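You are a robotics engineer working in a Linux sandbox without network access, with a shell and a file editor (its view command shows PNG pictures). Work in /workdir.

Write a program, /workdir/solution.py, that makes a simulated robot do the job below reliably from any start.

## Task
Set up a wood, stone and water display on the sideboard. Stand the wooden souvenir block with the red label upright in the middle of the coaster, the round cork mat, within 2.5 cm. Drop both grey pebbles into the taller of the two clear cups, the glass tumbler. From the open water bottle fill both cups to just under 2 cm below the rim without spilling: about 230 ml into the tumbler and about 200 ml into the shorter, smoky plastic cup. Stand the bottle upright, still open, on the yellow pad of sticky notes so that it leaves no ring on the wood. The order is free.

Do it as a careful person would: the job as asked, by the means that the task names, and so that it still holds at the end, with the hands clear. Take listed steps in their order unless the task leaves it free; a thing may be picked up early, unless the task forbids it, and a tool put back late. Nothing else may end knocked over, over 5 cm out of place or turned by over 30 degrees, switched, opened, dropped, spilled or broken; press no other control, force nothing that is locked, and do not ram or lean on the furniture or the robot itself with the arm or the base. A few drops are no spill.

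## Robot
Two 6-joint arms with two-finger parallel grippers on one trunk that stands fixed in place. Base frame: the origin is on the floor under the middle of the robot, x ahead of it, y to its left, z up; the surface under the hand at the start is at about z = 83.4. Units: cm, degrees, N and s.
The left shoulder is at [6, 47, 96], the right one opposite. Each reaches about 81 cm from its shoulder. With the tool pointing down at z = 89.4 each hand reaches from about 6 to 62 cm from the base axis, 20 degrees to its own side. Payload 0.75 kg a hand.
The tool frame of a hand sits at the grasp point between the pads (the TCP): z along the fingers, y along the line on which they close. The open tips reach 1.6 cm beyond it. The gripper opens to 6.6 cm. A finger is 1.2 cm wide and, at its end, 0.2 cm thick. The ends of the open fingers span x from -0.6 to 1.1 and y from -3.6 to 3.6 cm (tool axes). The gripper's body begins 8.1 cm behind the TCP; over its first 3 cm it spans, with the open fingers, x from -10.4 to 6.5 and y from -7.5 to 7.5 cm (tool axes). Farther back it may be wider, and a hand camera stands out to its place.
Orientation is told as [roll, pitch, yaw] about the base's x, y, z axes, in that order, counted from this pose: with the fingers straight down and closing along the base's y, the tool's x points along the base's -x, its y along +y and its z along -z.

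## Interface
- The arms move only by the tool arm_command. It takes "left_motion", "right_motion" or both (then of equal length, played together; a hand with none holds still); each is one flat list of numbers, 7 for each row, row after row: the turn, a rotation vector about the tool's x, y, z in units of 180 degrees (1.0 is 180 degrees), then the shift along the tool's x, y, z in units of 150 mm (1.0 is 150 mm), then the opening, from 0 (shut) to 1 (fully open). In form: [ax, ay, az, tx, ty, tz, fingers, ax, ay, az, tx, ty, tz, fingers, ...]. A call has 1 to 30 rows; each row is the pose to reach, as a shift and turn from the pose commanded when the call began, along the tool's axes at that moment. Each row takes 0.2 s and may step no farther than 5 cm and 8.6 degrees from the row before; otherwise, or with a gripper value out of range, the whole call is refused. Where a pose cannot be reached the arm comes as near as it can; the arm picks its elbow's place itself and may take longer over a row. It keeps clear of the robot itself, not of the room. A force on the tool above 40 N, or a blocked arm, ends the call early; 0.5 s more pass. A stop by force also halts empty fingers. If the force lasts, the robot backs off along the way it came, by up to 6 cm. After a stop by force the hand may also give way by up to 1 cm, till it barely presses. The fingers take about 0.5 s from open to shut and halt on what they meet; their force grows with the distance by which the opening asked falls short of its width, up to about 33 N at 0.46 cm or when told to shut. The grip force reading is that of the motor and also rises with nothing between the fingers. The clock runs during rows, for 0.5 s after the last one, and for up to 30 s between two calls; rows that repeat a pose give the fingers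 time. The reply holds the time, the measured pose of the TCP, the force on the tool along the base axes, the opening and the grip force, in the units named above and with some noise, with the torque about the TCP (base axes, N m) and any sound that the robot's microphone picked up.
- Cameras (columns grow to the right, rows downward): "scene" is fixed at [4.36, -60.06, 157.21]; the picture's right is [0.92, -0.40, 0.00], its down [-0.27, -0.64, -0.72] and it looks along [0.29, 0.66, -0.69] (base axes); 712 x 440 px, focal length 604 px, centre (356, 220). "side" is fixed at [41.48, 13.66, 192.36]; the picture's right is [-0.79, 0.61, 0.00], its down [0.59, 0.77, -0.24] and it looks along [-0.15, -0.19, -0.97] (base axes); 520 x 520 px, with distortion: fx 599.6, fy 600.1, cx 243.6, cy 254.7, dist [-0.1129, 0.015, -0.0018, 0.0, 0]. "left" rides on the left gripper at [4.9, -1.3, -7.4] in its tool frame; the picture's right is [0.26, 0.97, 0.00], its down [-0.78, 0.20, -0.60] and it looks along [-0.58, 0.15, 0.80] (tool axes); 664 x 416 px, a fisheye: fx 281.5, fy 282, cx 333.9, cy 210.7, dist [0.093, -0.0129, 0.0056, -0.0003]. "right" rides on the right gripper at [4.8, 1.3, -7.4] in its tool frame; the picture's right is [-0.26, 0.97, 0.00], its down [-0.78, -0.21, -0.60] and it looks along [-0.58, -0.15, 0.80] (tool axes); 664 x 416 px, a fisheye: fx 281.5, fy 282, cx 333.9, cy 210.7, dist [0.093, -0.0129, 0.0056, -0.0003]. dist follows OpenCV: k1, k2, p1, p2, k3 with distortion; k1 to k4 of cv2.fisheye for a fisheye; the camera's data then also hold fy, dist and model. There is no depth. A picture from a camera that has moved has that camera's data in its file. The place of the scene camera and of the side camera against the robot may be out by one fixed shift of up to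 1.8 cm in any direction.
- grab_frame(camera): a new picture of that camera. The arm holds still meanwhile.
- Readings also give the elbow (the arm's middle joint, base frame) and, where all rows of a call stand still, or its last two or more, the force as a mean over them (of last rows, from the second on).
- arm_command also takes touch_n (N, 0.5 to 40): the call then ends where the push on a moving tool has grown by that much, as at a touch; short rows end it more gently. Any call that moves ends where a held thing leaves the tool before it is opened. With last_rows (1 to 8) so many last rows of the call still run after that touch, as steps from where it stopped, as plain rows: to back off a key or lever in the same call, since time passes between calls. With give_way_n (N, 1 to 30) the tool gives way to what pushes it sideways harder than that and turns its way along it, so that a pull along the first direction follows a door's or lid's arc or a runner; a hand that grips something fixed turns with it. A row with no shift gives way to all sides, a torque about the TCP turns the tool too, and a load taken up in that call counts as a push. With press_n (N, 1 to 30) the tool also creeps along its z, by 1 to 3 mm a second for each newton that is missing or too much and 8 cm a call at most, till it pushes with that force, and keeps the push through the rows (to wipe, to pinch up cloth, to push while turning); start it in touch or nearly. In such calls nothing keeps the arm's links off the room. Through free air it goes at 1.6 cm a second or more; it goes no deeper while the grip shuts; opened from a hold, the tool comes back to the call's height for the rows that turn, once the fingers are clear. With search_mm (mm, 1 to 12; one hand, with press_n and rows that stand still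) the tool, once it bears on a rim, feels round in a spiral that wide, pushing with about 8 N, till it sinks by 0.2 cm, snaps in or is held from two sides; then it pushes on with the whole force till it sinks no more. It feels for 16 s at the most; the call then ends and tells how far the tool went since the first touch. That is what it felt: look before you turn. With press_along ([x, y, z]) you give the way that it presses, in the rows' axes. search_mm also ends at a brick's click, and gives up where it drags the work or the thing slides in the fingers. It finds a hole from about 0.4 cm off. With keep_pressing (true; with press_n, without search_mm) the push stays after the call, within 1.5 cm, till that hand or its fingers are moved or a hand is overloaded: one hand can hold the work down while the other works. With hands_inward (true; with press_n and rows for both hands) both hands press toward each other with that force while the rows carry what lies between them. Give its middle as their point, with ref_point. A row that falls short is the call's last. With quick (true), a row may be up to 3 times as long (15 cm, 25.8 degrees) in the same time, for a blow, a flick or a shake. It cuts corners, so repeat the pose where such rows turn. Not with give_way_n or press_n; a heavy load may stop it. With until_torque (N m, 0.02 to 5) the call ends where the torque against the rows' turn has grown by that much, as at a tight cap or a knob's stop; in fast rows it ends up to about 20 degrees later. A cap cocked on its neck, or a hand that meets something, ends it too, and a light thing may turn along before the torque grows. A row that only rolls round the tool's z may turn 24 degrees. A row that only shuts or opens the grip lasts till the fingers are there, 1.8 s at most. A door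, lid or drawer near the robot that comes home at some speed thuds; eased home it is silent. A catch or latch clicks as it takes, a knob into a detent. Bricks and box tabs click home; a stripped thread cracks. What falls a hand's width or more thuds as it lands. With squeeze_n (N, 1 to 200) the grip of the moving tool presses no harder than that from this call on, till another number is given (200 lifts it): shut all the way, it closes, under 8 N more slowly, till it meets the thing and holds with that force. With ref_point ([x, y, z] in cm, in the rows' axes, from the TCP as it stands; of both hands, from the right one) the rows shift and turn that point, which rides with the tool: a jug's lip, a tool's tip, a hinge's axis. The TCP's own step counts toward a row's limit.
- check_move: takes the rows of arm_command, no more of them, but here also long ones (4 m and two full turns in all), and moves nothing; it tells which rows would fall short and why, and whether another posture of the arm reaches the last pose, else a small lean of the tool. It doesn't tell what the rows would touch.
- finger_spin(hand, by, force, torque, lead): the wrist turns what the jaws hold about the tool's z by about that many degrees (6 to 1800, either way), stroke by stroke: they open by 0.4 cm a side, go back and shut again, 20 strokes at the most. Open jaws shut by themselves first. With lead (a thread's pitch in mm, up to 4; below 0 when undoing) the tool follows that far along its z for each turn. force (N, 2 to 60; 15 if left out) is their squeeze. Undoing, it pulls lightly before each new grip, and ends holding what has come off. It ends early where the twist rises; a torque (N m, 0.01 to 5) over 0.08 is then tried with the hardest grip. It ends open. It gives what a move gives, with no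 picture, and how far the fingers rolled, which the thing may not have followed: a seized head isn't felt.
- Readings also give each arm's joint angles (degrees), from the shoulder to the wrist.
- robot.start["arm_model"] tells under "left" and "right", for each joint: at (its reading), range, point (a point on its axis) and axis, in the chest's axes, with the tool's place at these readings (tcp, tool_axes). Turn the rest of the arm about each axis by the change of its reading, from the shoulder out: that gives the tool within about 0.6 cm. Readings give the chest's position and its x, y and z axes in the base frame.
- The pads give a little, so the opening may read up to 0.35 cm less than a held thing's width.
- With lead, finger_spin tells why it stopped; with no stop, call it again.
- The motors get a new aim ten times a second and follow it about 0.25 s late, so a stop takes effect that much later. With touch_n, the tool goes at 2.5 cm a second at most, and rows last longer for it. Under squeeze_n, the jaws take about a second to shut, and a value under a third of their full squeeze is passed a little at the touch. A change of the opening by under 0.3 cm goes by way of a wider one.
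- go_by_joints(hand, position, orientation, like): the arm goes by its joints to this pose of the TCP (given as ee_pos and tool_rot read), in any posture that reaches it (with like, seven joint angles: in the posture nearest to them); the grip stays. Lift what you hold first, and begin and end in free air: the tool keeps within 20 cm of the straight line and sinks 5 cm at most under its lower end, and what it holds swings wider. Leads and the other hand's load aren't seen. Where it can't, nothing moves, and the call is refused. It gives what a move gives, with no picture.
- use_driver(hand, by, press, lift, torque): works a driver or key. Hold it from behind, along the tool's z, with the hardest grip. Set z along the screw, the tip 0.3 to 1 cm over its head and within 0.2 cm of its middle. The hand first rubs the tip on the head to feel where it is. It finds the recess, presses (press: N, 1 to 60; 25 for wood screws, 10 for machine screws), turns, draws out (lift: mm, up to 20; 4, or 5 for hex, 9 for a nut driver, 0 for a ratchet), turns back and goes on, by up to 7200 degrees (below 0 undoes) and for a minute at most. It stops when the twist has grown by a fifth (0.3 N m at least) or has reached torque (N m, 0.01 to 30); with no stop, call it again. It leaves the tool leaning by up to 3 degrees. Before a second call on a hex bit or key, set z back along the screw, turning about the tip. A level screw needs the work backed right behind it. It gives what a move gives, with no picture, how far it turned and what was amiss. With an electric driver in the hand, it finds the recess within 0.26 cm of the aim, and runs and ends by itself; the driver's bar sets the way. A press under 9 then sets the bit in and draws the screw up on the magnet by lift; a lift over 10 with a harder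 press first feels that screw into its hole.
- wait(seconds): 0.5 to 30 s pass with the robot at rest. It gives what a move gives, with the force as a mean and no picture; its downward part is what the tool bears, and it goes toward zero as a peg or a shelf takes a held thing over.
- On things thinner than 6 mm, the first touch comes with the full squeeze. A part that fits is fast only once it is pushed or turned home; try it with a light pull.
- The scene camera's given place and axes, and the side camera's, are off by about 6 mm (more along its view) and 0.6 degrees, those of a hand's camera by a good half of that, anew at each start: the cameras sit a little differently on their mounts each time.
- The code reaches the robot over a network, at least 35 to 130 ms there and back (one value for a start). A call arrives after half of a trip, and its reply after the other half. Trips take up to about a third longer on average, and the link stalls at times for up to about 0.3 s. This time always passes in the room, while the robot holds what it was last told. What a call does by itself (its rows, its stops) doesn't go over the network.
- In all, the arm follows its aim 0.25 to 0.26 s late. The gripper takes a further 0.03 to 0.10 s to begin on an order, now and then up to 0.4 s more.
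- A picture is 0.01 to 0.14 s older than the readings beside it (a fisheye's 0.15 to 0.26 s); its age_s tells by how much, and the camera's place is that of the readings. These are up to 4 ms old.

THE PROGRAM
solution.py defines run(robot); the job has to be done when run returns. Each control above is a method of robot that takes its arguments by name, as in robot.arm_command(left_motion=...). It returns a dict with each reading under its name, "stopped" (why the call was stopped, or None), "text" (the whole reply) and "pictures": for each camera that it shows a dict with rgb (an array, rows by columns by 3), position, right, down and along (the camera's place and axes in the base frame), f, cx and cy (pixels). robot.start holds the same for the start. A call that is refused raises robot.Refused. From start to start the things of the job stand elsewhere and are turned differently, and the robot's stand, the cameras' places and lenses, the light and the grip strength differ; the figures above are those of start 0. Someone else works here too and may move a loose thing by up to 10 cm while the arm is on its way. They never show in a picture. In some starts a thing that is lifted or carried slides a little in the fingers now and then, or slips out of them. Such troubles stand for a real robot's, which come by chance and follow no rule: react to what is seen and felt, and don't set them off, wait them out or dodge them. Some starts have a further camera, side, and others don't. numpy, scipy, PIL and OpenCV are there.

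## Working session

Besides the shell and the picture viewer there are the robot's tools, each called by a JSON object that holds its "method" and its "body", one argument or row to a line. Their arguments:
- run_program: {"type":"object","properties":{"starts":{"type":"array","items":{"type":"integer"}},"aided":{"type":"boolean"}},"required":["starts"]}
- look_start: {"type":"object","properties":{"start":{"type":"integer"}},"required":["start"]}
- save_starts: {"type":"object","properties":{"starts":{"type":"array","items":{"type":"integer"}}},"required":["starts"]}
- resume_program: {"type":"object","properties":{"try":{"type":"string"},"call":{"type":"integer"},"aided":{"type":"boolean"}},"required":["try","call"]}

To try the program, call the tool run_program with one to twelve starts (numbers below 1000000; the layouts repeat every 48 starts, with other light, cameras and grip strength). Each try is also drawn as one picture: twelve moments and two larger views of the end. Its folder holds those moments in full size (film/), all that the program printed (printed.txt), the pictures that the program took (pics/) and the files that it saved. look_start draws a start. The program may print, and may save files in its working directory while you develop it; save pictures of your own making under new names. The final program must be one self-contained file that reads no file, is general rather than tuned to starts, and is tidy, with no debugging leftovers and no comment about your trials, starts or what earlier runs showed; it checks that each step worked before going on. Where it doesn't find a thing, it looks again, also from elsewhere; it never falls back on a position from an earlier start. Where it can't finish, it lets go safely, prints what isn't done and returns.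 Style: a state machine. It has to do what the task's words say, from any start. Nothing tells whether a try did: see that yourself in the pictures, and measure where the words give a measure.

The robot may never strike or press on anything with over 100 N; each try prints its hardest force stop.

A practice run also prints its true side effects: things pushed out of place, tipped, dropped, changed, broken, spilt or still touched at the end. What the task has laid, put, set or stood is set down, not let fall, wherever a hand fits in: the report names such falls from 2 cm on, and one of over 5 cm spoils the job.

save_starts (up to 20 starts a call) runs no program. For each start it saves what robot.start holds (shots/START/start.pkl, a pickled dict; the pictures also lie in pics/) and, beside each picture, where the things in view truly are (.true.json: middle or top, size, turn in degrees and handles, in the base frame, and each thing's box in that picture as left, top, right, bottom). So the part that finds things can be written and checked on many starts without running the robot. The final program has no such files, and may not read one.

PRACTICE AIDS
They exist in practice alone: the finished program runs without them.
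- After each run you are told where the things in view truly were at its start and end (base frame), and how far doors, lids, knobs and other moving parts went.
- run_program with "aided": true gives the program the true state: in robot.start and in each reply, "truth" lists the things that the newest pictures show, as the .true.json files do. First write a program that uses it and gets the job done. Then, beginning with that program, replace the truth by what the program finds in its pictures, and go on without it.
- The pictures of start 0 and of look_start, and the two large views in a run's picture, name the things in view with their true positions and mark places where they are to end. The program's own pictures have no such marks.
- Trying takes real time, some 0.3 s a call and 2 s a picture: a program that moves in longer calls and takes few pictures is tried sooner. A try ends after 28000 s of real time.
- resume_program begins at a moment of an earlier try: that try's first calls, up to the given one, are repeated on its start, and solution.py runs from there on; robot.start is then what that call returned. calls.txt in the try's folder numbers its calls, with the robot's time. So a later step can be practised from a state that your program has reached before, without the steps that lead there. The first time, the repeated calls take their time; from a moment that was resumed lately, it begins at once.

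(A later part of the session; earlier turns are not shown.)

```bash
cd /workdir; cat src/00_head.py src/10_view.py src/20_arm.py
```

```text
"""Set up the wood, stone and water display on the sideboard.

All lengths are in cm and all places in the robot's base frame.
"""
import copy
import itertools

import cv2
import numpy as np
from scipy.optimize import least_squares
from scipy.sparse.csgraph import dijkstra
from scipy.spatial.transform import Rotation

TABLE, TABLE_DEPTH = 83.4, 33.0
UP = np.array([0.0, 0.0, 1.0])
TOOL_DOWN = np.diag([-1.0, 1.0, -1.0])
FULL_OPENING = 6.6
CHANCE = np.random.default_rng(0)


# ---------------------------------------------------------------- geometry

def unit(v):
    v = np.asarray(v, float)
    return v / (np.linalg.norm(v, axis=-1, keepdims=True) + 1e-12)


def turn(rotvec):
    """Rotation matrices of rotation vectors (radians)."""
    return Rotation.from_rotvec(np.array(rotvec, float)).as_matrix()


def turn_of(matrix):
    """Rotation vectors (radians) of rotation matrices."""
    return Rotation.from_matrix(matrix).as_rotvec()


def heading_vector(degrees):
    return np.array([np.cos(np.radians(degrees)), np.sin(np.radians(degrees)), 0.0])


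def heading_of(v):
    return float(np.degrees(np.arctan2(v[1], v[0])))


def tilt_of(axes):
    return float(np.degrees(np.arccos(min(axes[2, 2], 1.0))))


def tool_axes(heading, dip, roll=0.0):
    """Axes of a tool that points to a heading, dips below the level and is rolled about itself."""
    angles = np.stack(np.broadcast_arrays(heading, 90.0 + np.asarray(dip), roll), -1)
    return Rotation.from_euler("ZYZ", angles, degrees=True).as_matrix()


def on_table(xy, height=0.0):
    return np.array([xy[0], xy[1], TABLE + height])


def flat_distance(a, b):
    return float(np.hypot(a[0] - b[0], a[1] - b[1]))


def polyline(corners, spacing, closed=False):
    """Points and tangents along the straight pieces between corners."""
    corners = np.asarray(corners, float)
    if closed:
        corners = np.vstack([corners, corners[:1]])
    points, tangents = [], []
    for a, b in zip(corners[:-1], corners[1:]):
        count = max(2, int(round(np.linalg.norm(b - a) / spacing)))
        points.append(a + (b - a) * ((np.arange(count) + 0.5) / count)[:, None])
        tangents.append(np.tile(unit(b - a), (count, 1)))
    return np.vstack(points), np.vstack(tangents)


def circle(radius, height, count):
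    """Points and tangents of a level circle round the z axis."""
    a = (np.arange(count) + 0.5) * 2 * np.pi / count
    return (np.c_[radius * np.cos(a), radius * np.sin(a), np.full(count, float(height))],
            np.c_[-np.sin(a), np.cos(a), np.zeros(count)])


def joined(*parts):
    return tuple(np.concatenate(column, axis=-2) for column in zip(*parts))


# ---------------------------------------------------------------- pictures

def sample(image, uv):
    """Bilinear samples of an image at pixels of any array shape; zero outside."""
    flat = np.asarray(uv, np.float32).reshape(-1, 2)
    count = len(flat)
    flat = np.concatenate([flat, np.zeros((-count % 1024, 2), np.float32)]).reshape(-1, 1024, 2)
    out = cv2.remap(image, flat, None, cv2.INTER_LINEAR)
    return out.reshape((-1,) + image.shape[2:])[:count].reshape(np.shape(uv)[:-1] + image.shape[2:])


class Camera:
    """A hand's fisheye camera at a place, with its axes as the columns of a matrix."""

    def __init__(self, picture):
        self.place = np.array(picture["position"], float)
        self.axes = turn(turn_of(np.array([picture[k] for k in ("right", "down", "along")], float).T))
        self.focal = np.array([picture["f"], picture.get("fy", picture["f"])], float)
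        self.centre = np.array([picture["cx"], picture["cy"]], float)
        self.dist = [float(k) for k in picture["dist"][:4]]
        self.size = picture["rgb"].shape[:2]

    def posed(self, place, axes):
        other = copy.copy(self)
        other.place, other.axes = place, axes
        return other

    def _stretch(self, angle):
        k, a2 = self.dist, angle * angle
        return 1 + a2 * (k[0] + a2 * (k[1] + a2 * (k[2] + a2 * k[3])))

    def pixels(self, points):
        local = (np.asarray(points) - self.place) @ self.axes
        radius = np.hypot(local[..., 0], local[..., 1]) + 1e-9
        angle = np.minimum(np.arctan2(radius, local[..., 2]), 1.6)
        return local[..., :2] * (angle * self._stretch(angle) / radius)[..., None] * self.focal + self.centre

    def rays(self, uv):
        m = (np.asarray(uv, float) - self.centre) / self.focal
        radius = np.hypot(m[..., 0], m[..., 1]) + 1e-9
        angle = radius
        for _ in range(8):
            angle = radius / self._stretch(angle)
        return np.concatenate([m * (np.sin(angle) / radius)[..., None], np.cos(angle)[..., None]], -1) @ self.axes.T

    def ground(self, uv, height=0.0):
        """Where pixels meet the level plane at a height over the sideboard."""
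        ray = self.rays(uv)
        return self.place + ray * ((TABLE + height - self.place[2]) / np.minimum(ray[..., 2], -1e-3))[..., None]

    def carried(self, place, axes):
        """This camera, given in a tool's frame, with the tool at a pose."""
        return self.posed(place + axes @ self.place, axes @ self.axes)

    def outline(self, points, tangents):
        """Pixels and picture normals of points on curves."""
        uv = self.pixels(points)
        along = unit(self.pixels(points + 0.05 * tangents) - uv)
        return uv, np.stack([-along[..., 1], along[..., 0]], -1)


def log_colours(rgb):
    """The picture's logarithm, whose differences hardly depend on the light."""
    return np.log(rgb.astype(np.float32) + 14.0)


def edge_tensor(log):
    """Products of the colour gradients, with the grey ones counting most."""
    log = cv2.GaussianBlur(log, (0, 0), 0.7)
    grey = log.mean(2, keepdims=True)
    log = grey + 0.6 * (log - grey)
    gx, gy = cv2.Scharr(log, -1, 1, 0, scale=1 / 32), cv2.Scharr(log, -1, 0, 1, scale=1 / 32)
    return np.dstack([(gx * gx).mean(2), (gx * gy).mean(2), (gy * gy).mean(2)])


def edge_strength(tensor, uv, normals):
    """How fast the picture changes along the normals."""
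    t = sample(tensor, uv)
    nx, ny = normals[..., 0], normals[..., 1]
    return np.sqrt(np.maximum(t[..., 0] * nx * nx + 2 * t[..., 1] * nx * ny + t[..., 2] * ny * ny, 0))


def edge_field(tensor, spread, floor):
    """The edges' directions as doubled-angle vectors of length up to one."""
    t = cv2.GaussianBlur(tensor, (0, 0), spread)
    energy = t[..., 0] + t[..., 2] + floor ** 2
    return np.dstack([(t[..., 0] - t[..., 2]) / energy, 2 * t[..., 1] / energy])


def edge_agreement(field, uv, normals):
    """From -1 to 1: how well the picture's edges run along an outline. Texture gives about 0."""
    f = sample(field, uv)
    nx, ny = normals[..., 0], normals[..., 1]
    return f[..., 0] * (nx * nx - ny * ny) + f[..., 1] * 2 * nx * ny


def grid(*axes):
    return np.stack(np.meshgrid(*axes, indexing="ij"), -1).reshape(-1, len(axes))


def span(reach, step):
    count = int(round(reach / step))
    return np.arange(-count, count + 1) * step


# A finger's corners in tool axes; y counts from its pad.
FINGER_EDGES = (
    [(2.14, 2.04, -3.64), (0.82, 0.15, 1.92)],
    [(0.82, 0.0, 1.92), (0.17, -0.1, 1.39), (-2.44, 0.61, -5.05)],
    [(-1.6, 0.66, -5.33), (0.41, 0.06, -0.21), (1.15, 0.5, -4.2), (1.9, 0.64, -4.95)],
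    [(1.8, 0.64, -5.42), (-1.6, 0.66, -5.33)],
)
FINGER_SOLIDS = (
    [(0.82, 0.0, 1.92), (0.82, 0.2, 1.92), (0.17, -0.1, 1.39), (2.14, 2.04, -3.64), (1.83, 0.62, -3.49),
     (-2.44, 0.61, -5.05), (-2.4, 0.61, -5.6), (-2.4, 2.4, -5.6)],
    [(x, y, z) for y in (0.62, 2.5) for x, z in
     ((1.9, -3.55), (2.5, -4.1), (2.72, -4.8), (2.55, -5.4), (2.0, -5.75), (-1.7, -5.75))],
    [(x, y, z) for y in (0.62, 2.5) for x in (-1.7, 2.0) for z in (-5.7, -8.0)],
)


def at_opening(points, side, opening):
    return (np.asarray(points, float) + [-0.05, opening / 2, -0.22]) * [1, side, 1]


def finger_mask(mount, opening, margin):
    """Where a hand's camera sees past its own fingers and inside the lens's circle."""
    mask = np.zeros(mount.size, np.uint8)
    cv2.circle(mask, tuple(int(c) for c in mount.centre), 338, 1, -1)
    for side in (-1, 1):
        for solid in FINGER_SOLIDS:
            corners = at_opening(solid, side, opening)
            share = np.linspace(0, 1, 7)[:, None, None, None]
            chords = (corners[:, None] * share + corners[None] * (1 - share)).reshape(-1, 3)
            cv2.fillConvexPoly(mask, cv2.convexHull(np.round(mount.pixels(chords)).astype(np.int32)), 0)
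    mask[:2] = mask[-2:] = mask[:, :2] = mask[:, -2:] = 0
    return cv2.erode(mask, cv2.getStructuringElement(cv2.MORPH_ELLIPSE, (2 * margin + 1,) * 2))


def calibrate_mount(mount, rgb):
    """The camera's true place on the hand, from where it shows the open fingers."""
    tensor = edge_tensor(log_colours(rgb))
    points, tangents = joined(*[polyline(at_opening(edge, side, FULL_OPENING), 0.25)
                                for edge in FINGER_EDGES for side in (-1, 1)])
    field = edge_field(tensor, 2.5, 0.02)
    shifts = grid(*[span(0.72, 0.08)] * 3)
    _, normals = mount.outline(points, tangents)
    best = shifts[np.argmax(edge_agreement(field, mount.pixels(points - shifts[:, None]), normals).mean(1))]
    for step in (0.03, 0.01):
        shifts = best + grid(*[span(4 * step, step)] * 3)
        strength = edge_strength(tensor, mount.pixels(points - shifts[:, None]), normals)
        best = shifts[np.argmax(np.sqrt(strength).mean(1))]
    return mount.posed(mount.place + best, mount.axes)


# ---------------------------------------------------------------- the arms' kinematics

JOINT_RANGES = np.radians([[-175, 175], [-104, 70], [2, 178], [-175, 175], [-105, 126], [-175, 175]])
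UPPER_ARM, ELBOW_OFFSET, FOREARM, WRIST_TO_TCP = 30.0, 5.95, 30.0, 19.97
SHOULDERS = {"left": np.array([6.0, 47.0, 96.0]), "right": np.array([6.0, -47.0, 96.0])}
JOINT_SIGNS = {"left": np.array([-1, 1, 1, -1, 1, -1]), "right": np.ones(6)}


def about(axis, angles):
    """Rotation matrices about the base's y (1) or z (2) axis, for angles of any array shape."""
    a, b = (axis + 1) % 3, (axis + 2) % 3
    matrix = np.zeros(np.shape(angles) + (3, 3))
    matrix[..., axis, axis] = 1
    matrix[..., a, a] = matrix[..., b, b] = np.cos(angles)
    matrix[..., b, a] = np.sin(angles)
    matrix[..., a, b] = -np.sin(angles)
    return matrix


def forward(side, joints):
    """The TCP, the tool's axes and the elbow for joint angles."""
    q = np.moveaxis(joints * JOINT_SIGNS[side], -1, 0)
    upper = about(2, q[0]) @ about(1, q[1])
    elbow = SHOULDERS[side] + upper @ [ELBOW_OFFSET, 0, UPPER_ARM]
    fore = upper @ about(1, q[2])
    axes = fore @ about(2, q[3]) @ about(1, q[4]) @ about(2, q[5])
    return elbow + FOREARM * fore[..., 2] + WRIST_TO_TCP * axes[..., 2], axes, elbow


def inverse(side, place, axes, bend):
    """Joint angles for tool poses with the wrist bent one way (1) or the other (-1), and the degrees they spare."""
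    wrist = place - WRIST_TO_TCP * axes[..., 2] - SHOULDERS[side]
    upper, lean = np.hypot(ELBOW_OFFSET, UPPER_ARM), np.arctan2(ELBOW_OFFSET, UPPER_ARM)
    cosine = ((wrist ** 2).sum(-1) - upper ** 2 - FOREARM ** 2) / (2 * upper * FOREARM)
    knee = np.arccos(np.clip(cosine, -1, 1))
    q1 = np.arctan2(wrist[..., 1], wrist[..., 0])
    q2 = (np.arctan2(np.hypot(wrist[..., 0], wrist[..., 1]), wrist[..., 2]) - lean
          - np.arctan2(FOREARM * np.sin(knee), upper + FOREARM * np.cos(knee)))
    hand = np.swapaxes(about(2, q1) @ about(1, q2 + knee + lean), -1, -2) @ axes
    joints = np.stack([q1, q2, knee + lean, np.arctan2(bend * hand[..., 1, 2], bend * hand[..., 0, 2]),
                       bend * np.arccos(np.clip(hand[..., 2, 2], -1, 1)),
                       np.arctan2(bend * hand[..., 2, 1], -bend * hand[..., 2, 0])], -1) * JOINT_SIGNS[side]
    spare = np.minimum(joints - JOINT_RANGES[:, 0], JOINT_RANGES[:, 1] - joints).min(-1)
    spare_reach = upper + FOREARM - 0.5 - np.linalg.norm(wrist, axis=-1)
    return joints, np.minimum(np.degrees(np.minimum(spare, np.abs(joints[..., 4]) - 0.15)), 4.0 * spare_reach)
```

```bash
cd /workdir; cat src/40_shapes.py src/55_scene.py
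```

```text
# ---------------------------------------------------------------- what the things look like

BRIGHTER = np.array([1.2, 1.2, 0.6])
REDDER = np.array([4.0, -4.0, 0.0])
YELLOWER = np.array([1.5, 1.5, -3.0])
WARMER = np.array([3.0, 0.0, -3.0])


def ring(radius, height, count, opaque=False):
    """A level circle as points, tangents and the ways from which they can be seen."""
    points, tangents = circle(radius, height, count)
    return points, tangents, np.cross(tangents, UP) * opaque


def face(corners, normal, spacing):
    points, tangents = polyline(corners, spacing, closed=True)
    return points, tangents, np.tile(np.array(normal, float), (len(points), 1))


def level_corners(half_x, half_y, height):
    return [(half_x * i, half_y * j, height) for i, j in ((-1, -1), (1, -1), (1, 1), (-1, 1))]


def front_corners(x, right, left, low, high):
    return [(x, right, low), (x, left, low), (x, left, high), (x, right, high)]


def box(y, half_x, half_y, low, high, spacing):
    """The top and the sides of a box."""
    bottom, top = (np.array(level_corners(half_x, half_y, height)) + [0, y, 0] for height in (low, high))
    return [face(top, UP, spacing)] + [face([bottom[k - 1], bottom[k], top[k], top[k - 1]],
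                                            np.cross(top[k] - top[k - 1], UP), spacing) for k in range(4)]


def border(corners, spacing=1.5):
    return polyline(corners, spacing, closed=True)[0]


def dots(radius, height, count=12):
    return circle(radius, height, count)[0]


class Shape:
    """A thing's edges and contrasts in its own frame. A pose is x, y and the turn about the vertical.

    curves: edges fixed on the thing. profiles: heights and radii of round parts, whose outline depends on the view.
    contrasts: pairs of points, the way in which the first differ in colour from the second, and whence that shows.
    period: the turn after which it looks the same, or 0 for a round thing.
    """

    def __init__(self, curves, profiles=(), contrasts=(), period=0.0, spacing=0.9):
        self.curves, self.period = joined(*curves), period
        self.contrasts = [(*contrast, UP)[:4] for contrast in contrasts]
        pieces = [polyline([(r, 0, h) for h, r in profile], spacing) for profile in profiles]
        self.slopes = joined(*pieces) if pieces else None
        self.middle = UP * np.concatenate([part[0][:, 2] for part in curves + pieces]).mean()

    def contours(self, poses, eye):
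        """Points, tangents and visibility of the edges, for each pose, as seen from a place."""
        origins = np.c_[poses[:, :2], np.full(len(poses), TABLE)][:, None]
        spin = np.swapaxes(about(2, poses[:, 2]), 1, 2)
        points, tangents, normals = (part @ spin for part in self.curves)
        points = points + origins
        seen = ((eye - points) * normals).sum(-1) >= 0
        if self.slopes is None:
            return points, tangents, seen
        (radius, _, height), (flare, _, rise) = self.slopes[0].T, self.slopes[1].T
        to_eye = eye - origins
        distance = np.hypot(to_eye[..., 0], to_eye[..., 1]) + 1e-6
        toward = to_eye * [1, 1, 0] / distance[..., None]
        cosine = (radius + flare / rise * (to_eye[..., 2] - height)) / distance
        sine = np.sqrt(np.maximum(1 - cosine ** 2, 0))
        points, tangents, seen = [points], [tangents], [seen]
        for hand in (-1, 1):
            outward = toward * cosine[..., None] + hand * np.cross(UP, toward) * sine[..., None]
            points.append(origins + outward * radius[:, None] + UP * height[:, None])
            tangents.append(outward * flare[:, None] + UP * rise[:, None])
            seen.append(sine > 0.3)
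        return np.concatenate(points, 1), np.concatenate(tangents, 1), np.concatenate(seen, 1)

    def likeness(self, views, poses, slack, edges=True):
        """About 0 where the views show nothing of the kind, up to 1 where they show the thing within slack of a pose."""
        sums, counts = np.zeros((2, len(poses))), np.zeros((2, len(poses)))
        origins = np.c_[poses[:, :2], np.full(len(poses), TABLE)]
        for view in views:
            camera = view.camera
            ranges = np.linalg.norm(origins + self.middle - camera.place, axis=1)
            centres = camera.pixels(origins + self.middle)
            near = np.flatnonzero((ranges < SIGHT_RANGE) & (np.abs(centres - camera.centre) < camera.centre + 60).all(1))
            spread = np.clip(np.round(2 * slack * camera.focal[0] / np.median(ranges[near])) / 2, 1.2, 6) if len(near) else 0
            for part in np.array_split(near, len(near) // 1500 + 1) if len(near) else ():
                if edges:
                    points, tangents, seen = self.contours(poses[part], camera.place)
                    uv, normals = camera.outline(points, tangents)
                    shares = (seen & view.shows(uv)) / np.maximum(seen.sum(1, keepdims=True), 1)
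                    sums[0, part] += (edge_agreement(view.field(spread), uv, normals) * shares).sum(1)
                    counts[0, part] += shares.sum(1)
                spin = np.swapaxes(about(2, poses[part, 2]), 1, 2)
                facing = [(unit(camera.place - origins[part]) * (whence @ spin)).sum(1) > 0.2 for *_, whence in self.contrasts]
                for (inner, outer, way, _), faces in zip(self.contrasts, facing):
                    a, b = (camera.pixels(points @ spin + origins[part, None]) for points in (inner, outer))
                    shares = (view.shows(a) & view.shows(b)) * (faces / np.maximum(sum(facing), 1) / len(inner))[:, None]
                    sums[1, part] += (np.tanh((sample(view.colours, a) - sample(view.colours, b)) @ way) * shares).sum(1)
                    counts[1, part] += shares.sum(1)
        means = sums / (counts + 0.2 * np.sqrt(len(views)))
        return means[1] if not edges else means.mean(0) if self.contrasts else means[0]


SIGHT_RANGE = 58.0
TUMBLER_RIM, CUP_RIM = (9.2, 3.88), (7.5, 3.7)
BOTTLE_PROFILE = [(0.6, 3.15), (13.2, 3.15), (14.3, 2.95), (18.9, 1.28)]
BOTTLE_HEIGHT, MOUTH_RADIUS = 21.3, 1.15
COASTER_HEIGHT, PAD_HEIGHT, PEBBLE_HEIGHT = 0.6, 1.0, 1.3
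HEADSTOCK_Y = -3.9

SHAPES = {
    "coaster": Shape([ring(4.97, 0.5, 40)], contrasts=[(dots(4.2, 0.6), dots(5.9, 0.3), BRIGHTER),
                                                       (dots(2.5, 0.6), dots(6.5, 0.3), BRIGHTER)]),
    "pad": Shape([face(level_corners(3.8, 3.8, 0.75), UP, 0.8)], period=np.pi / 2,
                 contrasts=[(dots(3.0, 1.0), dots(6.2, 0.5), BRIGHTER), (dots(2.2, 1.0), dots(6.6, 0.5), BRIGHTER)]),
    "block": Shape([*box(0, 2.5, 5, 0, 4, 1.1), face(front_corners(-2.5, -4.6, 4.6, 0.4, 3.6), (-1, 0, 0), 1.2),
                    *box(HEADSTOCK_Y, 0.5, 1.15, 8.4, 12.5, 1.4)],
                   period=2 * np.pi,
                   contrasts=[(border(front_corners(-2.5, -3.6, 3.6, 1.4, 2.6)), border(level_corners(0.6, 3.6, 4)) - [1.3, 0, 0], REDDER, np.array([-1.0, 0, 0])),
                              (border(level_corners(1.8, 4.3, 4), 2.2), border(level_corners(1.8, 4.3, 4), 2.2) * [3.0, 1.7, 0.5], BRIGHTER)]),
    "tumbler": Shape([ring(TUMBLER_RIM[1], TUMBLER_RIM[0], 44), ring(3.4, 0.1, 24, opaque=True)],
                     [[(1.0, 3.55), (8.6, 3.9)]]),
    "cup": Shape([ring(CUP_RIM[1], CUP_RIM[0], 36), ring(3.2, 0.1, 24, opaque=True)], [[(0.6, 3.25), (7.2, 3.72)]]),
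    "bottle": Shape([ring(3.15, 6.6, 24, opaque=True), ring(3.15, 11.3, 24, opaque=True), ring(2.9, 0.2, 20, opaque=True),
                     ring(1.55, 19.85, 16, opaque=True), ring(1.55, 20.2, 16, opaque=True)], [BOTTLE_PROFILE]),
    "pebble": Shape([ring(1.05, 0.65, 16)]),
    "lid": Shape([ring(1.55, 1.0, 20)], contrasts=[(dots(0.9, 1.3), dots(2.8, 0.6), YELLOWER)]),
    "wall": Shape([face([(0, -16, 0), (0, 16, 0)], UP, 1.0)],
                  contrasts=[(border([(3, -16, 0), (3, 16, 0)]), border([(-1.2, -16, 0), (-1.2, 16, 0)]), BRIGHTER)]),
    "lamp": Shape([face(front_corners(0, -0.7, 0.7, 2, 30), (0, 0, 0), 1.5)],
                  contrasts=[(border([(0, y, 2), (0, y, 30)]), border([(0, 0, 2), (0, 0, 30)]), BRIGHTER) for y in (-2.2, 2.2)]),
    "trophy": Shape([ring(2.95, 3.0, 16)], [[(0.3, 3.0), (2.6, 3.0)], [(4.0, 1.8), (7.0, 0.55), (9.5, 0.85), (11.0, 0.4), (15.0, 0.4)]],
                    contrasts=[(dots(1.0, 17.3, 8), dots(3.2, 17.3, 8), YELLOWER), (dots(1.0, 4.6, 8), dots(3.0, 4.6, 8), YELLOWER)]),
    "chest": Shape([face(front_corners(-6.75, -11, 11, 0.2, 12), (0, 0, 0), 1.2)],
                   contrasts=[(border(front_corners(-6.75, -9.5, 9.5, 2, 10.5), 3), border(front_corners(-6.75, -9.5, 9.5, 2, 10.5), 3) * [1, 1.35, 1.9] - [0, 0, 5.6], REDDER)]),
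}


def peaks(poses, scores, apart, count):
    """The best poses that lie apart from each other."""
    chosen, scores = [], scores.copy()
    for _ in range(count):
        chosen.append(poses[np.argmax(scores)])
        scores[np.hypot(*(poses[:, :2] - chosen[-1][:2]).T) < apart] = -np.inf
    return chosen


def search(shape, views, places, count=6, yaw=None):
    """The likeliest poses of a thing near the places, and near a yaw if one is given, with their likeness."""
    turns = np.arange(0, shape.period - 0.01, np.pi / 12) if yaw is None else yaw + span(np.pi / 4, np.pi / 12)
    if shape.period:
        coarse = places[::3]
        poses = np.c_[np.repeat(coarse, len(turns[::2]), 0), np.tile(turns[::2], len(coarse))]
        seeds = peaks(poses, shape.likeness(views, poses, 0, edges=False), 3.0, count)
    else:
        poses = np.c_[places, np.zeros(len(places))]
        seeds = peaks(poses, shape.likeness(views, poses, 0.33), 2.5, count)
    found = []
    for pose in seeds:
        if shape.period:
            poses = [pose[0], pose[1], 0] + grid(span(1.5, 0.5), span(1.5, 0.5), turns)
            pose = poses[np.argmax(shape.likeness(views, poses, 0.38))]
        poses = pose + grid(span(0.6, 0.15), span(0.6, 0.15), span(0.13, 0.045) if shape.period else [0.0])
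        scores = shape.likeness(views, poses, 0.16)
        found.append((float(scores.max()), poses[np.argmax(scores)]))
    return sorted(found, key=lambda entry: -entry[0])


def fit(shape, view, origin, axes, pivot, doubt, reach):
    """Lay a thing's edges on those of one picture. Gives its origin and axes as that hand sees them.

    doubt: how far it may be turned about the pivot (radians) and shifted, and moved and turned on its own base.
    reach: how far from the guess its edges may lie, in cm.
    """
    scale = np.repeat(doubt, (3, 3, 2, 1))

    def posed(x):
        swing, shift, (dx, dy, spin) = turn(x[:3] * scale[:3]), x[3:6] * scale[3:6], x[6:] * scale[6:]
        return pivot + swing @ (origin + axes @ [dx, dy, 0] - pivot) + shift, swing @ axes @ about(2, spin)

    x = np.zeros(9)
    distance = np.linalg.norm(origin + axes @ shape.middle - view.camera.place)
    for pixels in np.geomspace(max(reach * view.camera.focal[0] / distance, 3.0), 2.0, 5):
        camera = view.within(*posed(x)).camera
        points, tangents, seen = (part[0] for part in shape.contours(np.zeros((1, 3)), camera.place))
        uv, normals = camera.outline(points, tangents)
        seen = seen & view.shows(uv)
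        points, uv, normals, steps = points[seen] - TABLE * UP, uv[seen], normals[seen], span(pixels, 0.25)
        if len(points) < 6:
            break
        strength = edge_strength(view.tensor, uv[:, None] + normals[:, None] * steps[:, None], normals[:, None])
        best = (np.sqrt(strength) * np.exp(-0.5 * (steps / pixels) ** 2)).argmax(1)
        found = uv + normals * steps[best, None]
        weight = np.minimum(strength.max(1) / 0.03, 1) * (best > 0) * (best < len(steps) - 1)

        def misfit(x):
            place, spin = posed(x)
            errors = ((view.camera.pixels(place + points @ spin.T) - found) * normals).sum(1) / max(pixels / 3, 1.0)
            return np.r_[0.6 * weight * errors / np.sqrt(1 + errors ** 2 / 3), x]

        x = least_squares(misfit, x, max_nfev=10).x
    return posed(x)


def best_fit(shape, view, guesses, pivot, doubt, reach):
    """Likeness, origin and axes of the best of the fits from several guesses. The first guess is favoured."""
    frames = [fit(shape, view, *guess, pivot, doubt, reach) for guess in guesses]
    scores = np.array([shape.likeness([view.within(*frame)], np.zeros((1, 3)), 0.1)[0] for frame in frames])
    best = int(np.argmax(scores + 0.05 * (np.arange(len(scores)) == 0)))
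    return scores[best], *frames[best]
# ---------------------------------------------------------------- where the things are

FOOTPRINTS = {"coaster": 5.0, "block": 2.5, "trophy": 3.0, "chest": 6.5, "bottle": 3.2, "tumbler": 3.4, "cup": 3.2,
              "pad": 3.8, "lid": 1.6, "pebble": 1.1}
LEAST_LIKENESS = {"coaster": 0.5, "block": 0.42, "trophy": 0.3, "chest": 0.35, "bottle": 0.3, "tumbler": 0.28,
                  "cup": 0.28, "pad": 0.35, "lid": 0.4, "pebble": 0.22, "wall": 0.2, "lamp": 0.3}
LEAST_CLOSE_LIKENESS = {"coaster": 0.4, "block": 0.4, "bottle": 0.4, "tumbler": 0.36, "cup": 0.36, "pad": 0.4, "pebble": 0.38}
SUPPORTS = {"block": ("coaster", COASTER_HEIGHT), "bottle": ("pad", PAD_HEIGHT)}
NEEDED = ("coaster", "block", "bottle", "tumbler", "cup", "pad", "pebble 1", "pebble 2")
STANDING_DOUBT = (0.012, 0.3, 0.6, 0.08)


class Scene:
    """The things' poses on the sideboard, as far as the pictures have told."""

    def __init__(self):
        self.places = {}

    def without(self, *names):
        return {name: pose for name, pose in self.places.items() if name not in names}

    def base_of(self, name, pose):
        """How high over the sideboard a thing stands at a pose."""
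        support, height = SUPPORTS.get(name, (None, 0.0))
        return height if support in self.places and flat_distance(pose, self.places[support]) < 3.5 else 0.0

    def frame(self, name):
        pose = self.places[name]
        return on_table(pose, self.base_of(name, pose)), about(2, pose[2])

    def candidates(self, name, views, places, yaw=None):
        """Likeness and pose of what looks like a thing near these places and overlaps no other thing."""
        kind = kind_of(name)
        stacked = [each for thing, (support, _) in SUPPORTS.items() if name in (thing, support) for each in (thing, support)]
        others = Obstacles(self.without(name, *stacked))

        def has_room(xy):
            return others.distance(np.c_[xy, np.full(len(xy), TABLE + 0.2)]) > FOOTPRINTS[kind] - 0.9

        found = search(SHAPES[kind], views, places[has_room(places)], 6, yaw)
        return [(score, pose) for score, pose in found if score > LEAST_LIKENESS[kind] and has_room(pose[None, :2])[0]]

    def survey(self, views):
        """Find everything afresh, the plainest things first."""
        self.places = {}
        self.find_along("wall", views, grid(np.arange(40, 90, 0.25), [-25.0]))
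        area = grid(np.arange(20, self.places.get("wall", [76])[0], 0.6), np.arange(-62, 50, 0.6))
        for name in ("coaster", "block", "trophy", "chest", "bottle", "tumbler", "cup", "pad", "lid", "pebble 1", "pebble 2"):
            found = self.candidates(name, views, area)
            if found:
                self.places[name] = found[0][1]
        if "wall" in self.places:
            rightmost = min(pose[1] for pose in self.places.values())
            self.find_along("lamp", views, grid(self.places["wall"][0] - np.arange(9, 4, -0.5), np.arange(rightmost - 3, -85, -0.3)))

    def find_along(self, name, views, places):
        """Put a fixture at the first of these places that looks nearly as much like it as any."""
        poses = np.c_[places, np.zeros(len(places))]
        scores = SHAPES[name].likeness(views, poses, 0.3)
        if scores.max() > LEAST_LIKENESS[name]:
            self.places[name] = poses[np.argmax(scores > 0.78 * scores.max())]

    def around(self, name, reach):
        steps = grid(span(reach, 0.6), span(reach, 0.6))
        return self.places[name][:2] + steps[np.hypot(*steps.T) <= reach]

    def put(self, name, origin, axes):
        self.places[name] = np.r_[origin[:2], np.radians(heading_of(axes[:, 0]))]

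    def refind(self, name, views, reach, unturned=False):
        """Look for a thing in views within reach of where it was. Tells whether it was found."""
        pose, found = self.places[name], []
        yaw = pose[2] if unturned and name == "block" else None
        for base in {0.0, self.base_of(name, pose)}:
            raised = [view.within(on_table([0, 0], base), np.eye(3)) for view in views]
            found += self.candidates(name, raised, self.around(name, reach), yaw)
        if found:
            self.places[name] = max(found, key=lambda entry: entry[0])[1]
        return bool(found)

    def spot(self, name, view):
        """A thing's origin and axes as a hand sees them, if the view shows it about where it should be."""
        shape, (origin, axes) = SHAPES[kind_of(name)], self.frame(name)
        steps = span(7.0 if name == "block" else 1.5, 0.5)
        poses = [np.zeros(3)] + [pose for _, pose in search(shape, [view.within(origin, axes)], grid(steps, steps), 2, 0)]
        guesses = [(origin + axes @ [x, y, 0], axes @ about(2, yaw)) for x, y, yaw in poses]
        score, *frame = best_fit(shape, view, guesses, view.tcp, STANDING_DOUBT, 0.4)
        return frame if score > LEAST_CLOSE_LIKENESS[kind_of(name)] else None

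    def pebbles_inside(self, view):
        """How many pebbles a view from above shows on the tumbler's bottom."""
        origin, axes = self.spot("tumbler", view) or self.frame("tumbler")
        views = [view.within(origin + INSIDES["tumbler"][0][0] * UP, axes)]
        poses = grid(span(2.6, 0.2), span(2.6, 0.2), [0.0])
        poses = poses[np.hypot(poses[:, 0], poses[:, 1]) < 2.6]
        best = peaks(poses, SHAPES["pebble"].likeness(views, poses, 0.12), 1.6, 2)
        return int((SHAPES["pebble"].likeness(views, np.array(best), 0.12) > 0.34).sum())
```

```bash
cd /workdir; cat src/60_hand.py src/80_water.py
```

```text
# ---------------------------------------------------------------- a hand

HELD_DOUBT = (0.06, 0.7, 0.1, 0.02)


def reading_axes(angles):
    return Rotation.from_euler("xyz", angles, degrees=True).as_matrix() @ TOOL_DOWN


def lengths_along(places, axes, step, swing):
    """The running length of a row of poses, in steps of so many cm or degrees."""
    turns = np.degrees(np.linalg.norm(turn_of(axes[1:] @ np.swapaxes(axes[:-1], 1, 2)), axis=1))
    return np.r_[0, np.cumsum(np.maximum(np.linalg.norm(np.diff(places, axis=0), axis=1) / step, turns / swing) + 1e-6)]


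class Hand:
    """One arm, moved by its true joint angles: the readings plus the offsets that the survey finds."""

    def __init__(self, robot, side):
        self.robot, self.side = robot, side
        self.offsets = np.zeros(6)
        self.note(robot.start)
        self.aim = self.readings.copy()
        self.target = self.readings.copy()
        self.opening = FULL_OPENING
        self.load, self.grip, self.held_width = None, None, 0.0
        self.way_out, self.way_in, self.halted = [], [], False
        camera, axes = Camera(robot.start["pictures"][side]), reading_axes(robot.start[side + "_tool_rot"])
        self.told_mount = camera.posed(axes.T @ (camera.place - robot.start[side + "_ee_pos"]), axes.T @ camera.axes)
        self.mount = calibrate_mount(self.told_mount, robot.start["pictures"][side]["rgb"])

    def note(self, reply):
        self.time = float(reply["t"])
        self.readings = np.radians(np.delete(reply[self.side + "_joint angles"], 2))
        self.width = float(reply[self.side + "_grip_width"])
        self.force = np.array(reply[self.side + "_wrist_force"], float)

    @property
    def joints(self):
        return self.readings + self.offsets

    @property
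    def bend(self):
        return 1 if self.joints[4] > 0 else -1

    @property
    def pose(self):
        return forward(self.side, self.joints)[:2]

    @property
    def goal(self):
        return forward(self.side, self.target)[:2]

    @property
    def heading(self):
        return heading_of(self.goal[1][:, 2])

    @property
    def body(self):
        return Body(self.side, self.width, placed_balls(self.load, *self.grip) if self.load else NO_BALLS)

    @property
    def room(self):
        return self.body.room(self.joints)

    def grasp(self, name, origin, axes, width, force):
        """Shut the fingers on a thing at a pose, which should leave them within a range of widths."""
        self.set_fingers(0.0, squeeze_n=force)
        if not width[0] < self.width < width[1]:
            raise Trouble(f"the fingers found no hold on the {name}")
        tcp, tool = self.pose
        self.load, self.grip, self.held_width = name, (tool.T @ (origin - tcp), tool.T @ axes), self.width
        self.way_in, self.way_out = self.way_out, []

    def release(self, opening):
        self.load = None
        self.set_fingers(opening)

    @property
    def holds(self):
        return self.load is not None and self.width > 0.6 * self.held_width

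    def tool_for(self, origin, axes):
        """The tool poses that bring the held thing to these poses."""
        tool = axes @ self.grip[1].T
        return origin - tool @ self.grip[0], tool

    def held_pose(self):
        tcp, tool = self.pose
        return tcp + tool @ self.grip[0], tool @ self.grip[1]

    @property
    def tilt(self):
        return tilt_of(self.held_pose()[1])

    def check_grip(self, view):
        """Learn from a view, its own or the other hand's, how the held thing has slid or turned in the fingers."""
        tcp, tool = (view.tcp, view.tool) if view.side == self.side else self.pose
        origin, axes = tcp + tool @ self.grip[0], tool @ self.grip[1]
        guesses = [(origin - slide * axes[:, 2], axes) for slide in (0.0, 0.8, 1.6, 2.4)]
        score, origin, axes = best_fit(SHAPES[self.load], view, guesses, tcp, HELD_DOUBT, 0.6)
        if score > LEAST_CLOSE_LIKENESS[self.load]:
            self.grip = tool.T @ (origin - tcp), tool.T @ axes

    def command(self, aims, **options):
        """One call through these joint aims."""
        place, axes, _ = forward(self.side, self.aim)
        places, turns, _ = forward(self.side, aims)
        rows = np.c_[turn_of(axes.T @ turns) / np.pi, (places - place) @ axes / 15,
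                     np.full(len(aims), self.opening / FULL_OPENING)]
        reply = self.robot.arm_command(**{self.side + "_motion": rows.ravel().tolist()}, **options)
        self.note(reply)
        self.aim = aims[-1]
        stop = reply["stopped"] or ("a pose was out of reach" if "out of reach" in reply["text"] else None)
        if stop:
            self.aim, self.target, self.halted = self.readings.copy(), self.joints, True
            raise Trouble(f"the {self.side} arm stopped: {stop}")
        if self.load and not self.holds:
            raise Trouble(f"the {self.load} slipped out of the fingers")

    def follow(self, path, step=4.5, swing=8.0, keep_trim=True):
        """Move smoothly along true joint angles by at most so many cm and degrees a row."""
        trim = self.aim - self.target + self.offsets
        path = np.vstack([self.target, path])
        fading = np.ones(len(path)) if keep_trim else np.linspace(1, 0, len(path))
        aims = path - self.offsets + trim * fading[:, None]
        length = lengths_along(*forward(self.side, aims)[:2], step, swing)
        calls = int(np.ceil(1.4 * length[-1] / 28))
        rows = int(np.ceil(1.4 * length[-1] / calls))
        time = np.arange(1, rows + 1) / rows
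        eased = time - 0.35 * np.sin(2 * np.pi * time) / (2 * np.pi)
        for call in range(calls):
            marks = (call + eased) / calls * length[-1]
            self.target = np.array([np.interp(marks[-1], length, joint) for joint in path.T])
            self.command(np.array([np.interp(marks, length, joint) for joint in aims.T]).T)

    def solve(self, place, axes):
        joints, spare = inverse(self.side, place, axes, self.bend)
        if spare.min() < -3:
            raise Trouble(f"the {self.side} arm cannot reach there")
        return joints

    def line(self, place, axes=None, **pace):
        """Move the tool straight to a pose."""
        start, start_axes = self.goal
        share = np.linspace(0, 1, 21)[1:, None]
        turns = turn(share * turn_of((start_axes if axes is None else axes) @ start_axes.T))
        self.follow(self.solve(start + share * (place - start), turns @ start_axes), **pace)

    def shift(self, by, **pace):
        self.line(self.goal[0] + by, **pace)

    def catch_up(self, share):
        """Let the next move make up for a share of what the soft joints trail behind their target."""
        self.target = self.target + share * np.clip(self.joints - self.target, -0.04, 0.04)

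    def settle(self, within=0.2, tries=4):
        target, (goal, goal_axes) = self.target, self.goal
        for _ in range(tries):
            place, axes = self.pose
            if np.linalg.norm(place - goal) < within and np.linalg.norm(turn_of(axes @ goal_axes.T)) < within / 14:
                break
            self.catch_up(0.8)
            self.follow(target[None], step=0.8)

    def touch_down(self, place, axes, early):
        """Lower the tool until its fingertips or its load bear lightly, at a place or up to so much above it.

        The joints' friction also holds the tool for a while, so a halt well above the place has to last longer.
        """
        self.line(place + (early + 0.4) * UP, axes, step=1.0)
        friction, height, stuck = max(self.force[2], 7.0), early, 0.0
        self.settle(0.3, 2)
        while height > -4.0:
            before = np.array([self.pose[0][2], forward(self.side, self.aim)[0][2]])
            self.catch_up(0.3)
            self.line(place + height * UP, axes)
            sunk, pushed = before - [self.pose[0][2], forward(self.side, self.aim)[0][2]]
            stuck = 0.0 if sunk > 0.6 * pushed else stuck + pushed - sunk
            enough = np.interp(self.pose[0][2] - place[2], [0.6, 1.6], [0.7, 2.8])
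            if (stuck > enough and self.force[2] > 7.5) or (stuck > 0.2 and self.force[2] > friction + 9):
                self.shift(min(stuck, 1.6) * UP)
                return
            height -= 0.25 if stuck else 0.4
        raise Trouble(f"the {self.side} hand found nothing to bear on")

    def rise(self, height, obstacles):
        """Go straight up to a height over the sideboard, or as far as the arm and the room allow."""
        place, axes = self.goal
        places = place + np.arange(1.0, TABLE + height - place[2])[:, None] * UP
        if len(places):
            joints, spare = inverse(self.side, places, np.broadcast_to(axes, places.shape + (3,)), self.bend)
            floor = min(obstacles.gap(self.body, self.target), 2.0) - 0.3
            fine = np.cumprod((spare > 3) & (obstacles.gap(self.body, joints) > floor)).astype(bool)
            if fine.any():
                self.follow(joints[fine], step=2.0)

    def back_out(self):
        while self.way_out:
            self.line(*self.way_out.pop(0), step=1.5)

    def travel(self, joints, obstacles):
        """Take the empty hand to a posture by a clear way."""
        def solve(q):
            return q, np.degrees(np.minimum(q - JOINT_RANGES[:, 0], JOINT_RANGES[:, 1] - q).min(-1))

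        def solve_bent(q):
            return q, np.minimum(solve(q)[1], np.degrees(q[..., 4] * self.bend - 0.15))

        same_bend = joints[4] * self.bend > 0
        path = Route(self.body, obstacles, (self.target, joints), solve_bent if same_bend else solve,
                     np.radians([14, 14, 14, 16, 20, 20]), laden=False).path()
        straight = np.flatnonzero(np.abs(path[:, 4]) < 0.2)
        if not same_bend:
            first, last = max(straight[0] - 1, 0), min(straight[-1] + 1, len(path) - 1)
            self.follow(path[:first + 1], keep_trim=False)
            self.take_posture(path[last])
            path = path[last:]
        self.follow(path, keep_trim=False)

    def take_posture(self, joints):
        """Go by the joints: this passes the straight wrist, which rows cannot, and makes the commanded pose known."""
        aim = joints - self.offsets
        place, axes, _ = forward(self.side, aim)
        reply = self.robot.go_by_joints(
            hand=self.side, position=place.tolist(), like=np.insert(np.degrees(aim), 2, 0.0).tolist(),
            orientation=Rotation.from_matrix(axes @ TOOL_DOWN).as_euler("xyz", degrees=True).tolist())
        self.note(reply)
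        if reply["stopped"] or np.abs(self.readings - aim).max() > 0.15:
            self.aim, self.target, self.halted = self.readings.copy(), self.joints, True
            raise Trouble(f"the {self.side} arm did not take its posture")
        self.aim, self.target, self.halted = aim, joints, False

    def route_to(self, joints, obstacles):
        """A clear and low way for the held thing to a posture, which tilts it no further than it is at either end."""
        def state_of(q):
            tcp, tool, _ = forward(self.side, q)
            thing = tool @ self.grip[1]
            lean = np.cross(UP, thing[:, 2])
            tilt = unit(lean) * np.arctan2(np.linalg.norm(lean), thing[2, 2])
            yaw = np.radians(heading_of((turn(-tilt) @ thing)[:, 0]))
            return np.r_[tcp, (tilt @ about(2, yaw))[:2], yaw]

        def solve(states):
            tilts = turn((states[..., 3:] * [1, 1, 0]).reshape(-1, 3)).reshape(states.shape[:-1] + (3, 3))
            return inverse(self.side, states[..., :3], about(2, states[..., 5]) @ tilts @ self.grip[1].T, self.bend)

        start = end = state_of(self.target)
        for between in np.linspace(self.target, joints, 12):
            last, end = end, state_of(between)
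            end[5] = last[5] + (end[5] - last[5] + np.pi) % (2 * np.pi) - np.pi
        return Route(self.body, obstacles, (start, end), solve, np.array([5, 5, 5, 0, 0, 0.25]), laden=True).path()

    def set_fingers(self, opening, **options):
        """Open or shut the fingers and wait until they are at rest."""
        if opening != self.opening:
            self.opening, before = opening, -1.0
            while abs(self.width - before) > 0.06 and abs(self.width - opening) > 0.1:
                before = self.width
                self.command(np.array([self.aim] * 2), **options)

    def rest(self, seconds):
        self.command(np.array([self.aim] * max(round((seconds - 0.5) / 0.2), 1)))

    def look(self, still=True):
        """A picture, by default after the arm has come to rest."""
        if still:
            self.rest(0.7)
        return self.view_of(self.robot.grab_frame(camera=self.side)["pictures"][self.side])

    def view_of(self, picture):
        camera = Camera(picture)
        tool = camera.axes @ self.told_mount.axes.T
        readings = inverse(self.side, camera.place - tool @ self.told_mount.place, tool, self.bend)[0]
        mask = finger_mask(self.mount, self.width, 4)
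        view = View(self.side, readings, self.mount, np.ascontiguousarray(picture["rgb"]), mask)
        view.locate(self.offsets)
        return view
# ---------------------------------------------------------------- water

# Each cup's inside: the height and radius of its bottom and of its rim.
INSIDES = {"tumbler": ((1.35, 3.38), (TUMBLER_RIM[0], 3.72)), "cup": ((0.4, 3.35), (CUP_RIM[0], 3.65))}
FREEBOARD, MENISCUS = 1.85, 0.25
TILT_RANGE = (40, 121)
# Shallow water cannot be told from a cup's bottom, so it scores between a clear ring and none.
SHALLOW_SCORE = 0.27


def inner_radius(name, heights):
    return np.interp(heights, *zip(*INSIDES[name]))


def volume_at(name, level):
    (bottom, low), high = INSIDES[name][0], inner_radius(name, level)
    return np.pi * (level - bottom) * (low * low + low * high + high * high) / 3


def level_of(name, volume):
    heights = np.linspace(INSIDES[name][0][0], INSIDES[name][1][0], 50)
    return np.interp(volume, volume_at(name, heights), heights)


def head_table():
    """How high the water stands over the bottle's lip, by degrees of tilt (rows) and ml of content (columns)."""
    cells = grid(span(3.0, 0.2), span(3.0, 0.2), np.arange(0.3, BOTTLE_HEIGHT, 0.2))
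    cells = cells[np.hypot(cells[:, 0], cells[:, 1]) < np.interp(cells[:, 2], [13.3, 19.3], [3.08, 1.1])]
    along, across = cells[:, 2] - BOTTLE_HEIGHT, cells[:, 0] - 1.1
    return np.array([np.sort(along * np.cos(tilt) - across * np.sin(tilt))[::125]
                     for tilt in np.radians(np.arange(*TILT_RANGE))], np.float32)


class Water:
    """Many guesses at how the bottle empties into the cups, weighed by the levels that the pictures show.

    A guess has the bottle's content, the error of its tilt, the ease of its outflow and what each cup has got.
    """

    def __init__(self, count=4000):
        self.heads, self.chance, self.count = head_table(), np.random.default_rng(0), count
        self.content = self.chance.uniform(470, self.heads.shape[1] - 1, count)
        self.bias = self.scatter(1.0)
        self.ease = 22 * np.exp(self.chance.normal(0, 0.3, count))
        self.poured = {name: np.zeros(count) for name in INSIDES}

    def scatter(self, size):
        """Mostly small changes, and a few large ones."""
        return size * self.chance.standard_t(3, self.count).clip(-8, 8)

    def doubt_tilt(self):
        self.bias = 0.5 * self.bias + self.scatter(1.2)

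    def flows(self, tilt):
        rows = np.clip(tilt + self.bias, TILT_RANGE[0], TILT_RANGE[1] - 1) - TILT_RANGE[0]
        columns = np.clip(self.content, 0, self.heads.shape[1] - 1)
        return self.ease * np.maximum(sample(self.heads, np.c_[columns, rows]), 0) ** 1.5

    def run(self, name, tilts, seconds):
        """Let time pass, toward the end of which the tilt goes from one value to another."""
        ramp = seconds - 0.25 - np.array([0.25 + abs(tilts[1] - tilts[0]) / 35, 0])
        for moment in np.arange(0.05, seconds, 0.1):
            out = np.minimum(0.1 * self.flows(np.interp(moment, ramp, tilts)), self.content)
            self.content -= out
            self.poured[name] += out

    def weigh(self, name, levels, scores, calm):
        """Keep the guesses whose level a picture bears out. A calm surface tells more than a ruffled one."""
        blurred = self.poured[name] + self.scatter(6.0 if calm else 2.5)
        weights = np.exp((24 if calm else 12) * np.interp(level_of(name, blurred), levels, scores))
        kept = self.chance.choice(self.count, self.count, p=weights / weights.sum())
        self.poured = {cup: poured[kept] for cup, poured in self.poured.items()}
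        self.poured[name] = blurred[kept].clip(0)
        self.content = self.content[kept] + self.scatter(1.0)
        self.bias = self.bias[kept] + self.scatter(0.25)
        self.ease = self.ease[kept] * np.exp(self.scatter(0.04))

    def running(self, name):
        """Whether enough may have run into a cup to be seen."""
        return np.quantile(self.poured[name], 0.85) > 20

    def missing(self, name):
        return volume_at(name, RIMS[name][0] - FREEBOARD) - float(np.median(self.poured[name]))

    def tilt_for(self, flow):
        """The least tilt at which about so many ml a second would run."""
        tilts = np.arange(POUR_TILTS[0], POUR_TILTS[-1], 0.25)
        flows = np.array([self.flows(tilt)[:400].mean() for tilt in tilts])
        return float(tilts[np.argmax(flows >= flow)] if flows.max() >= flow else tilts[-1])


class Gauge:
    """Reads a cup's level in the pictures of a camera that stands still: a ring that is there, is new and has moved."""

    def __init__(self, name, view, origin, axes):
        camera = view.within(origin, axes).camera
        self.levels = np.arange(INSIDES[name][0][0] - 0.3, RIMS[name][0] - 0.6, 0.05)
        points, tangents = circle(1.0, 0.0, 90)
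        radii = inner_radius(name, self.levels) - MENISCUS
        rings, self.normals = camera.outline(points * radii[:, None, None] + (TABLE + self.levels)[:, None, None] * UP, tangents)
        rim, across = camera.outline(points * (RIMS[name][1] - 0.08) + (TABLE + RIMS[name][0]) * UP, tangents)
        shifts = grid(span(3, 0.25), span(3, 0.25))
        at_rim = edge_agreement(view.field(1.0), rim + shifts[:, None], across).mean(1)
        self.rings = rings + shifts[np.argmax(at_rim - 0.005 * (shifts ** 2).sum(1))]
        self.view, self.range = view, np.linalg.norm(origin - view.camera.place)
        self.near = cv2.circle(0 * view.mask, self.rings.mean((0, 1)).astype(int).tolist(), 150, 1, -1) * view.mask
        self.first = self.last = log_colours(view.rgb)

    def past(self, room):
        """Where the camera sees past an arm's balls."""
        mask, ranges = self.view.mask.copy(), np.linalg.norm(room[:, :3] - self.view.camera.place, axis=1)
        for ball, distance in zip(room[ranges < self.range], ranges[ranges < self.range]):
            radius = self.view.camera.focal[0] * (ball[3] + 0.3) / distance
            cv2.circle(mask, self.view.camera.pixels(ball[:3]).astype(int).tolist(), int(radius), 0, -1)
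        return mask

    def steadied(self, view, mask):
        """A picture, laid on the first one."""
        spots = cv2.goodFeaturesToTrack(self.view.grey, 200, 0.01, 6, mask=self.near * mask)
        moved = cv2.calcOpticalFlowPyrLK(self.view.grey, view.grey, spots, None, winSize=(15, 15))[0]
        warp = cv2.estimateAffinePartial2D(moved, spots, ransacReprojThreshold=0.7)[0]
        return view.rgb if warp is None else cv2.warpAffine(view.rgb, warp, mask.shape[::-1], flags=cv2.INTER_CUBIC)

    def scores(self, view, room):
        """How well a picture bears out each level. What the pouring arm hides counts neither way."""
        mask = self.past(room)
        now = log_colours(self.steadied(view, mask))
        fields = [edge_field(edge_tensor(now - earlier), 1.0, 0.008) for earlier in (0.0, self.first, self.last)]
        self.last = now
        agreement = edge_agreement(np.average(fields, 0, (2, 1, 1)).astype(np.float32), self.rings, self.normals)
        scores = np.where(sample(mask, self.rings) > 0, agreement, SHALLOW_SCORE).mean(1)
        return np.where(self.levels > self.levels[0] + 1.0, scores, SHALLOW_SCORE)
```

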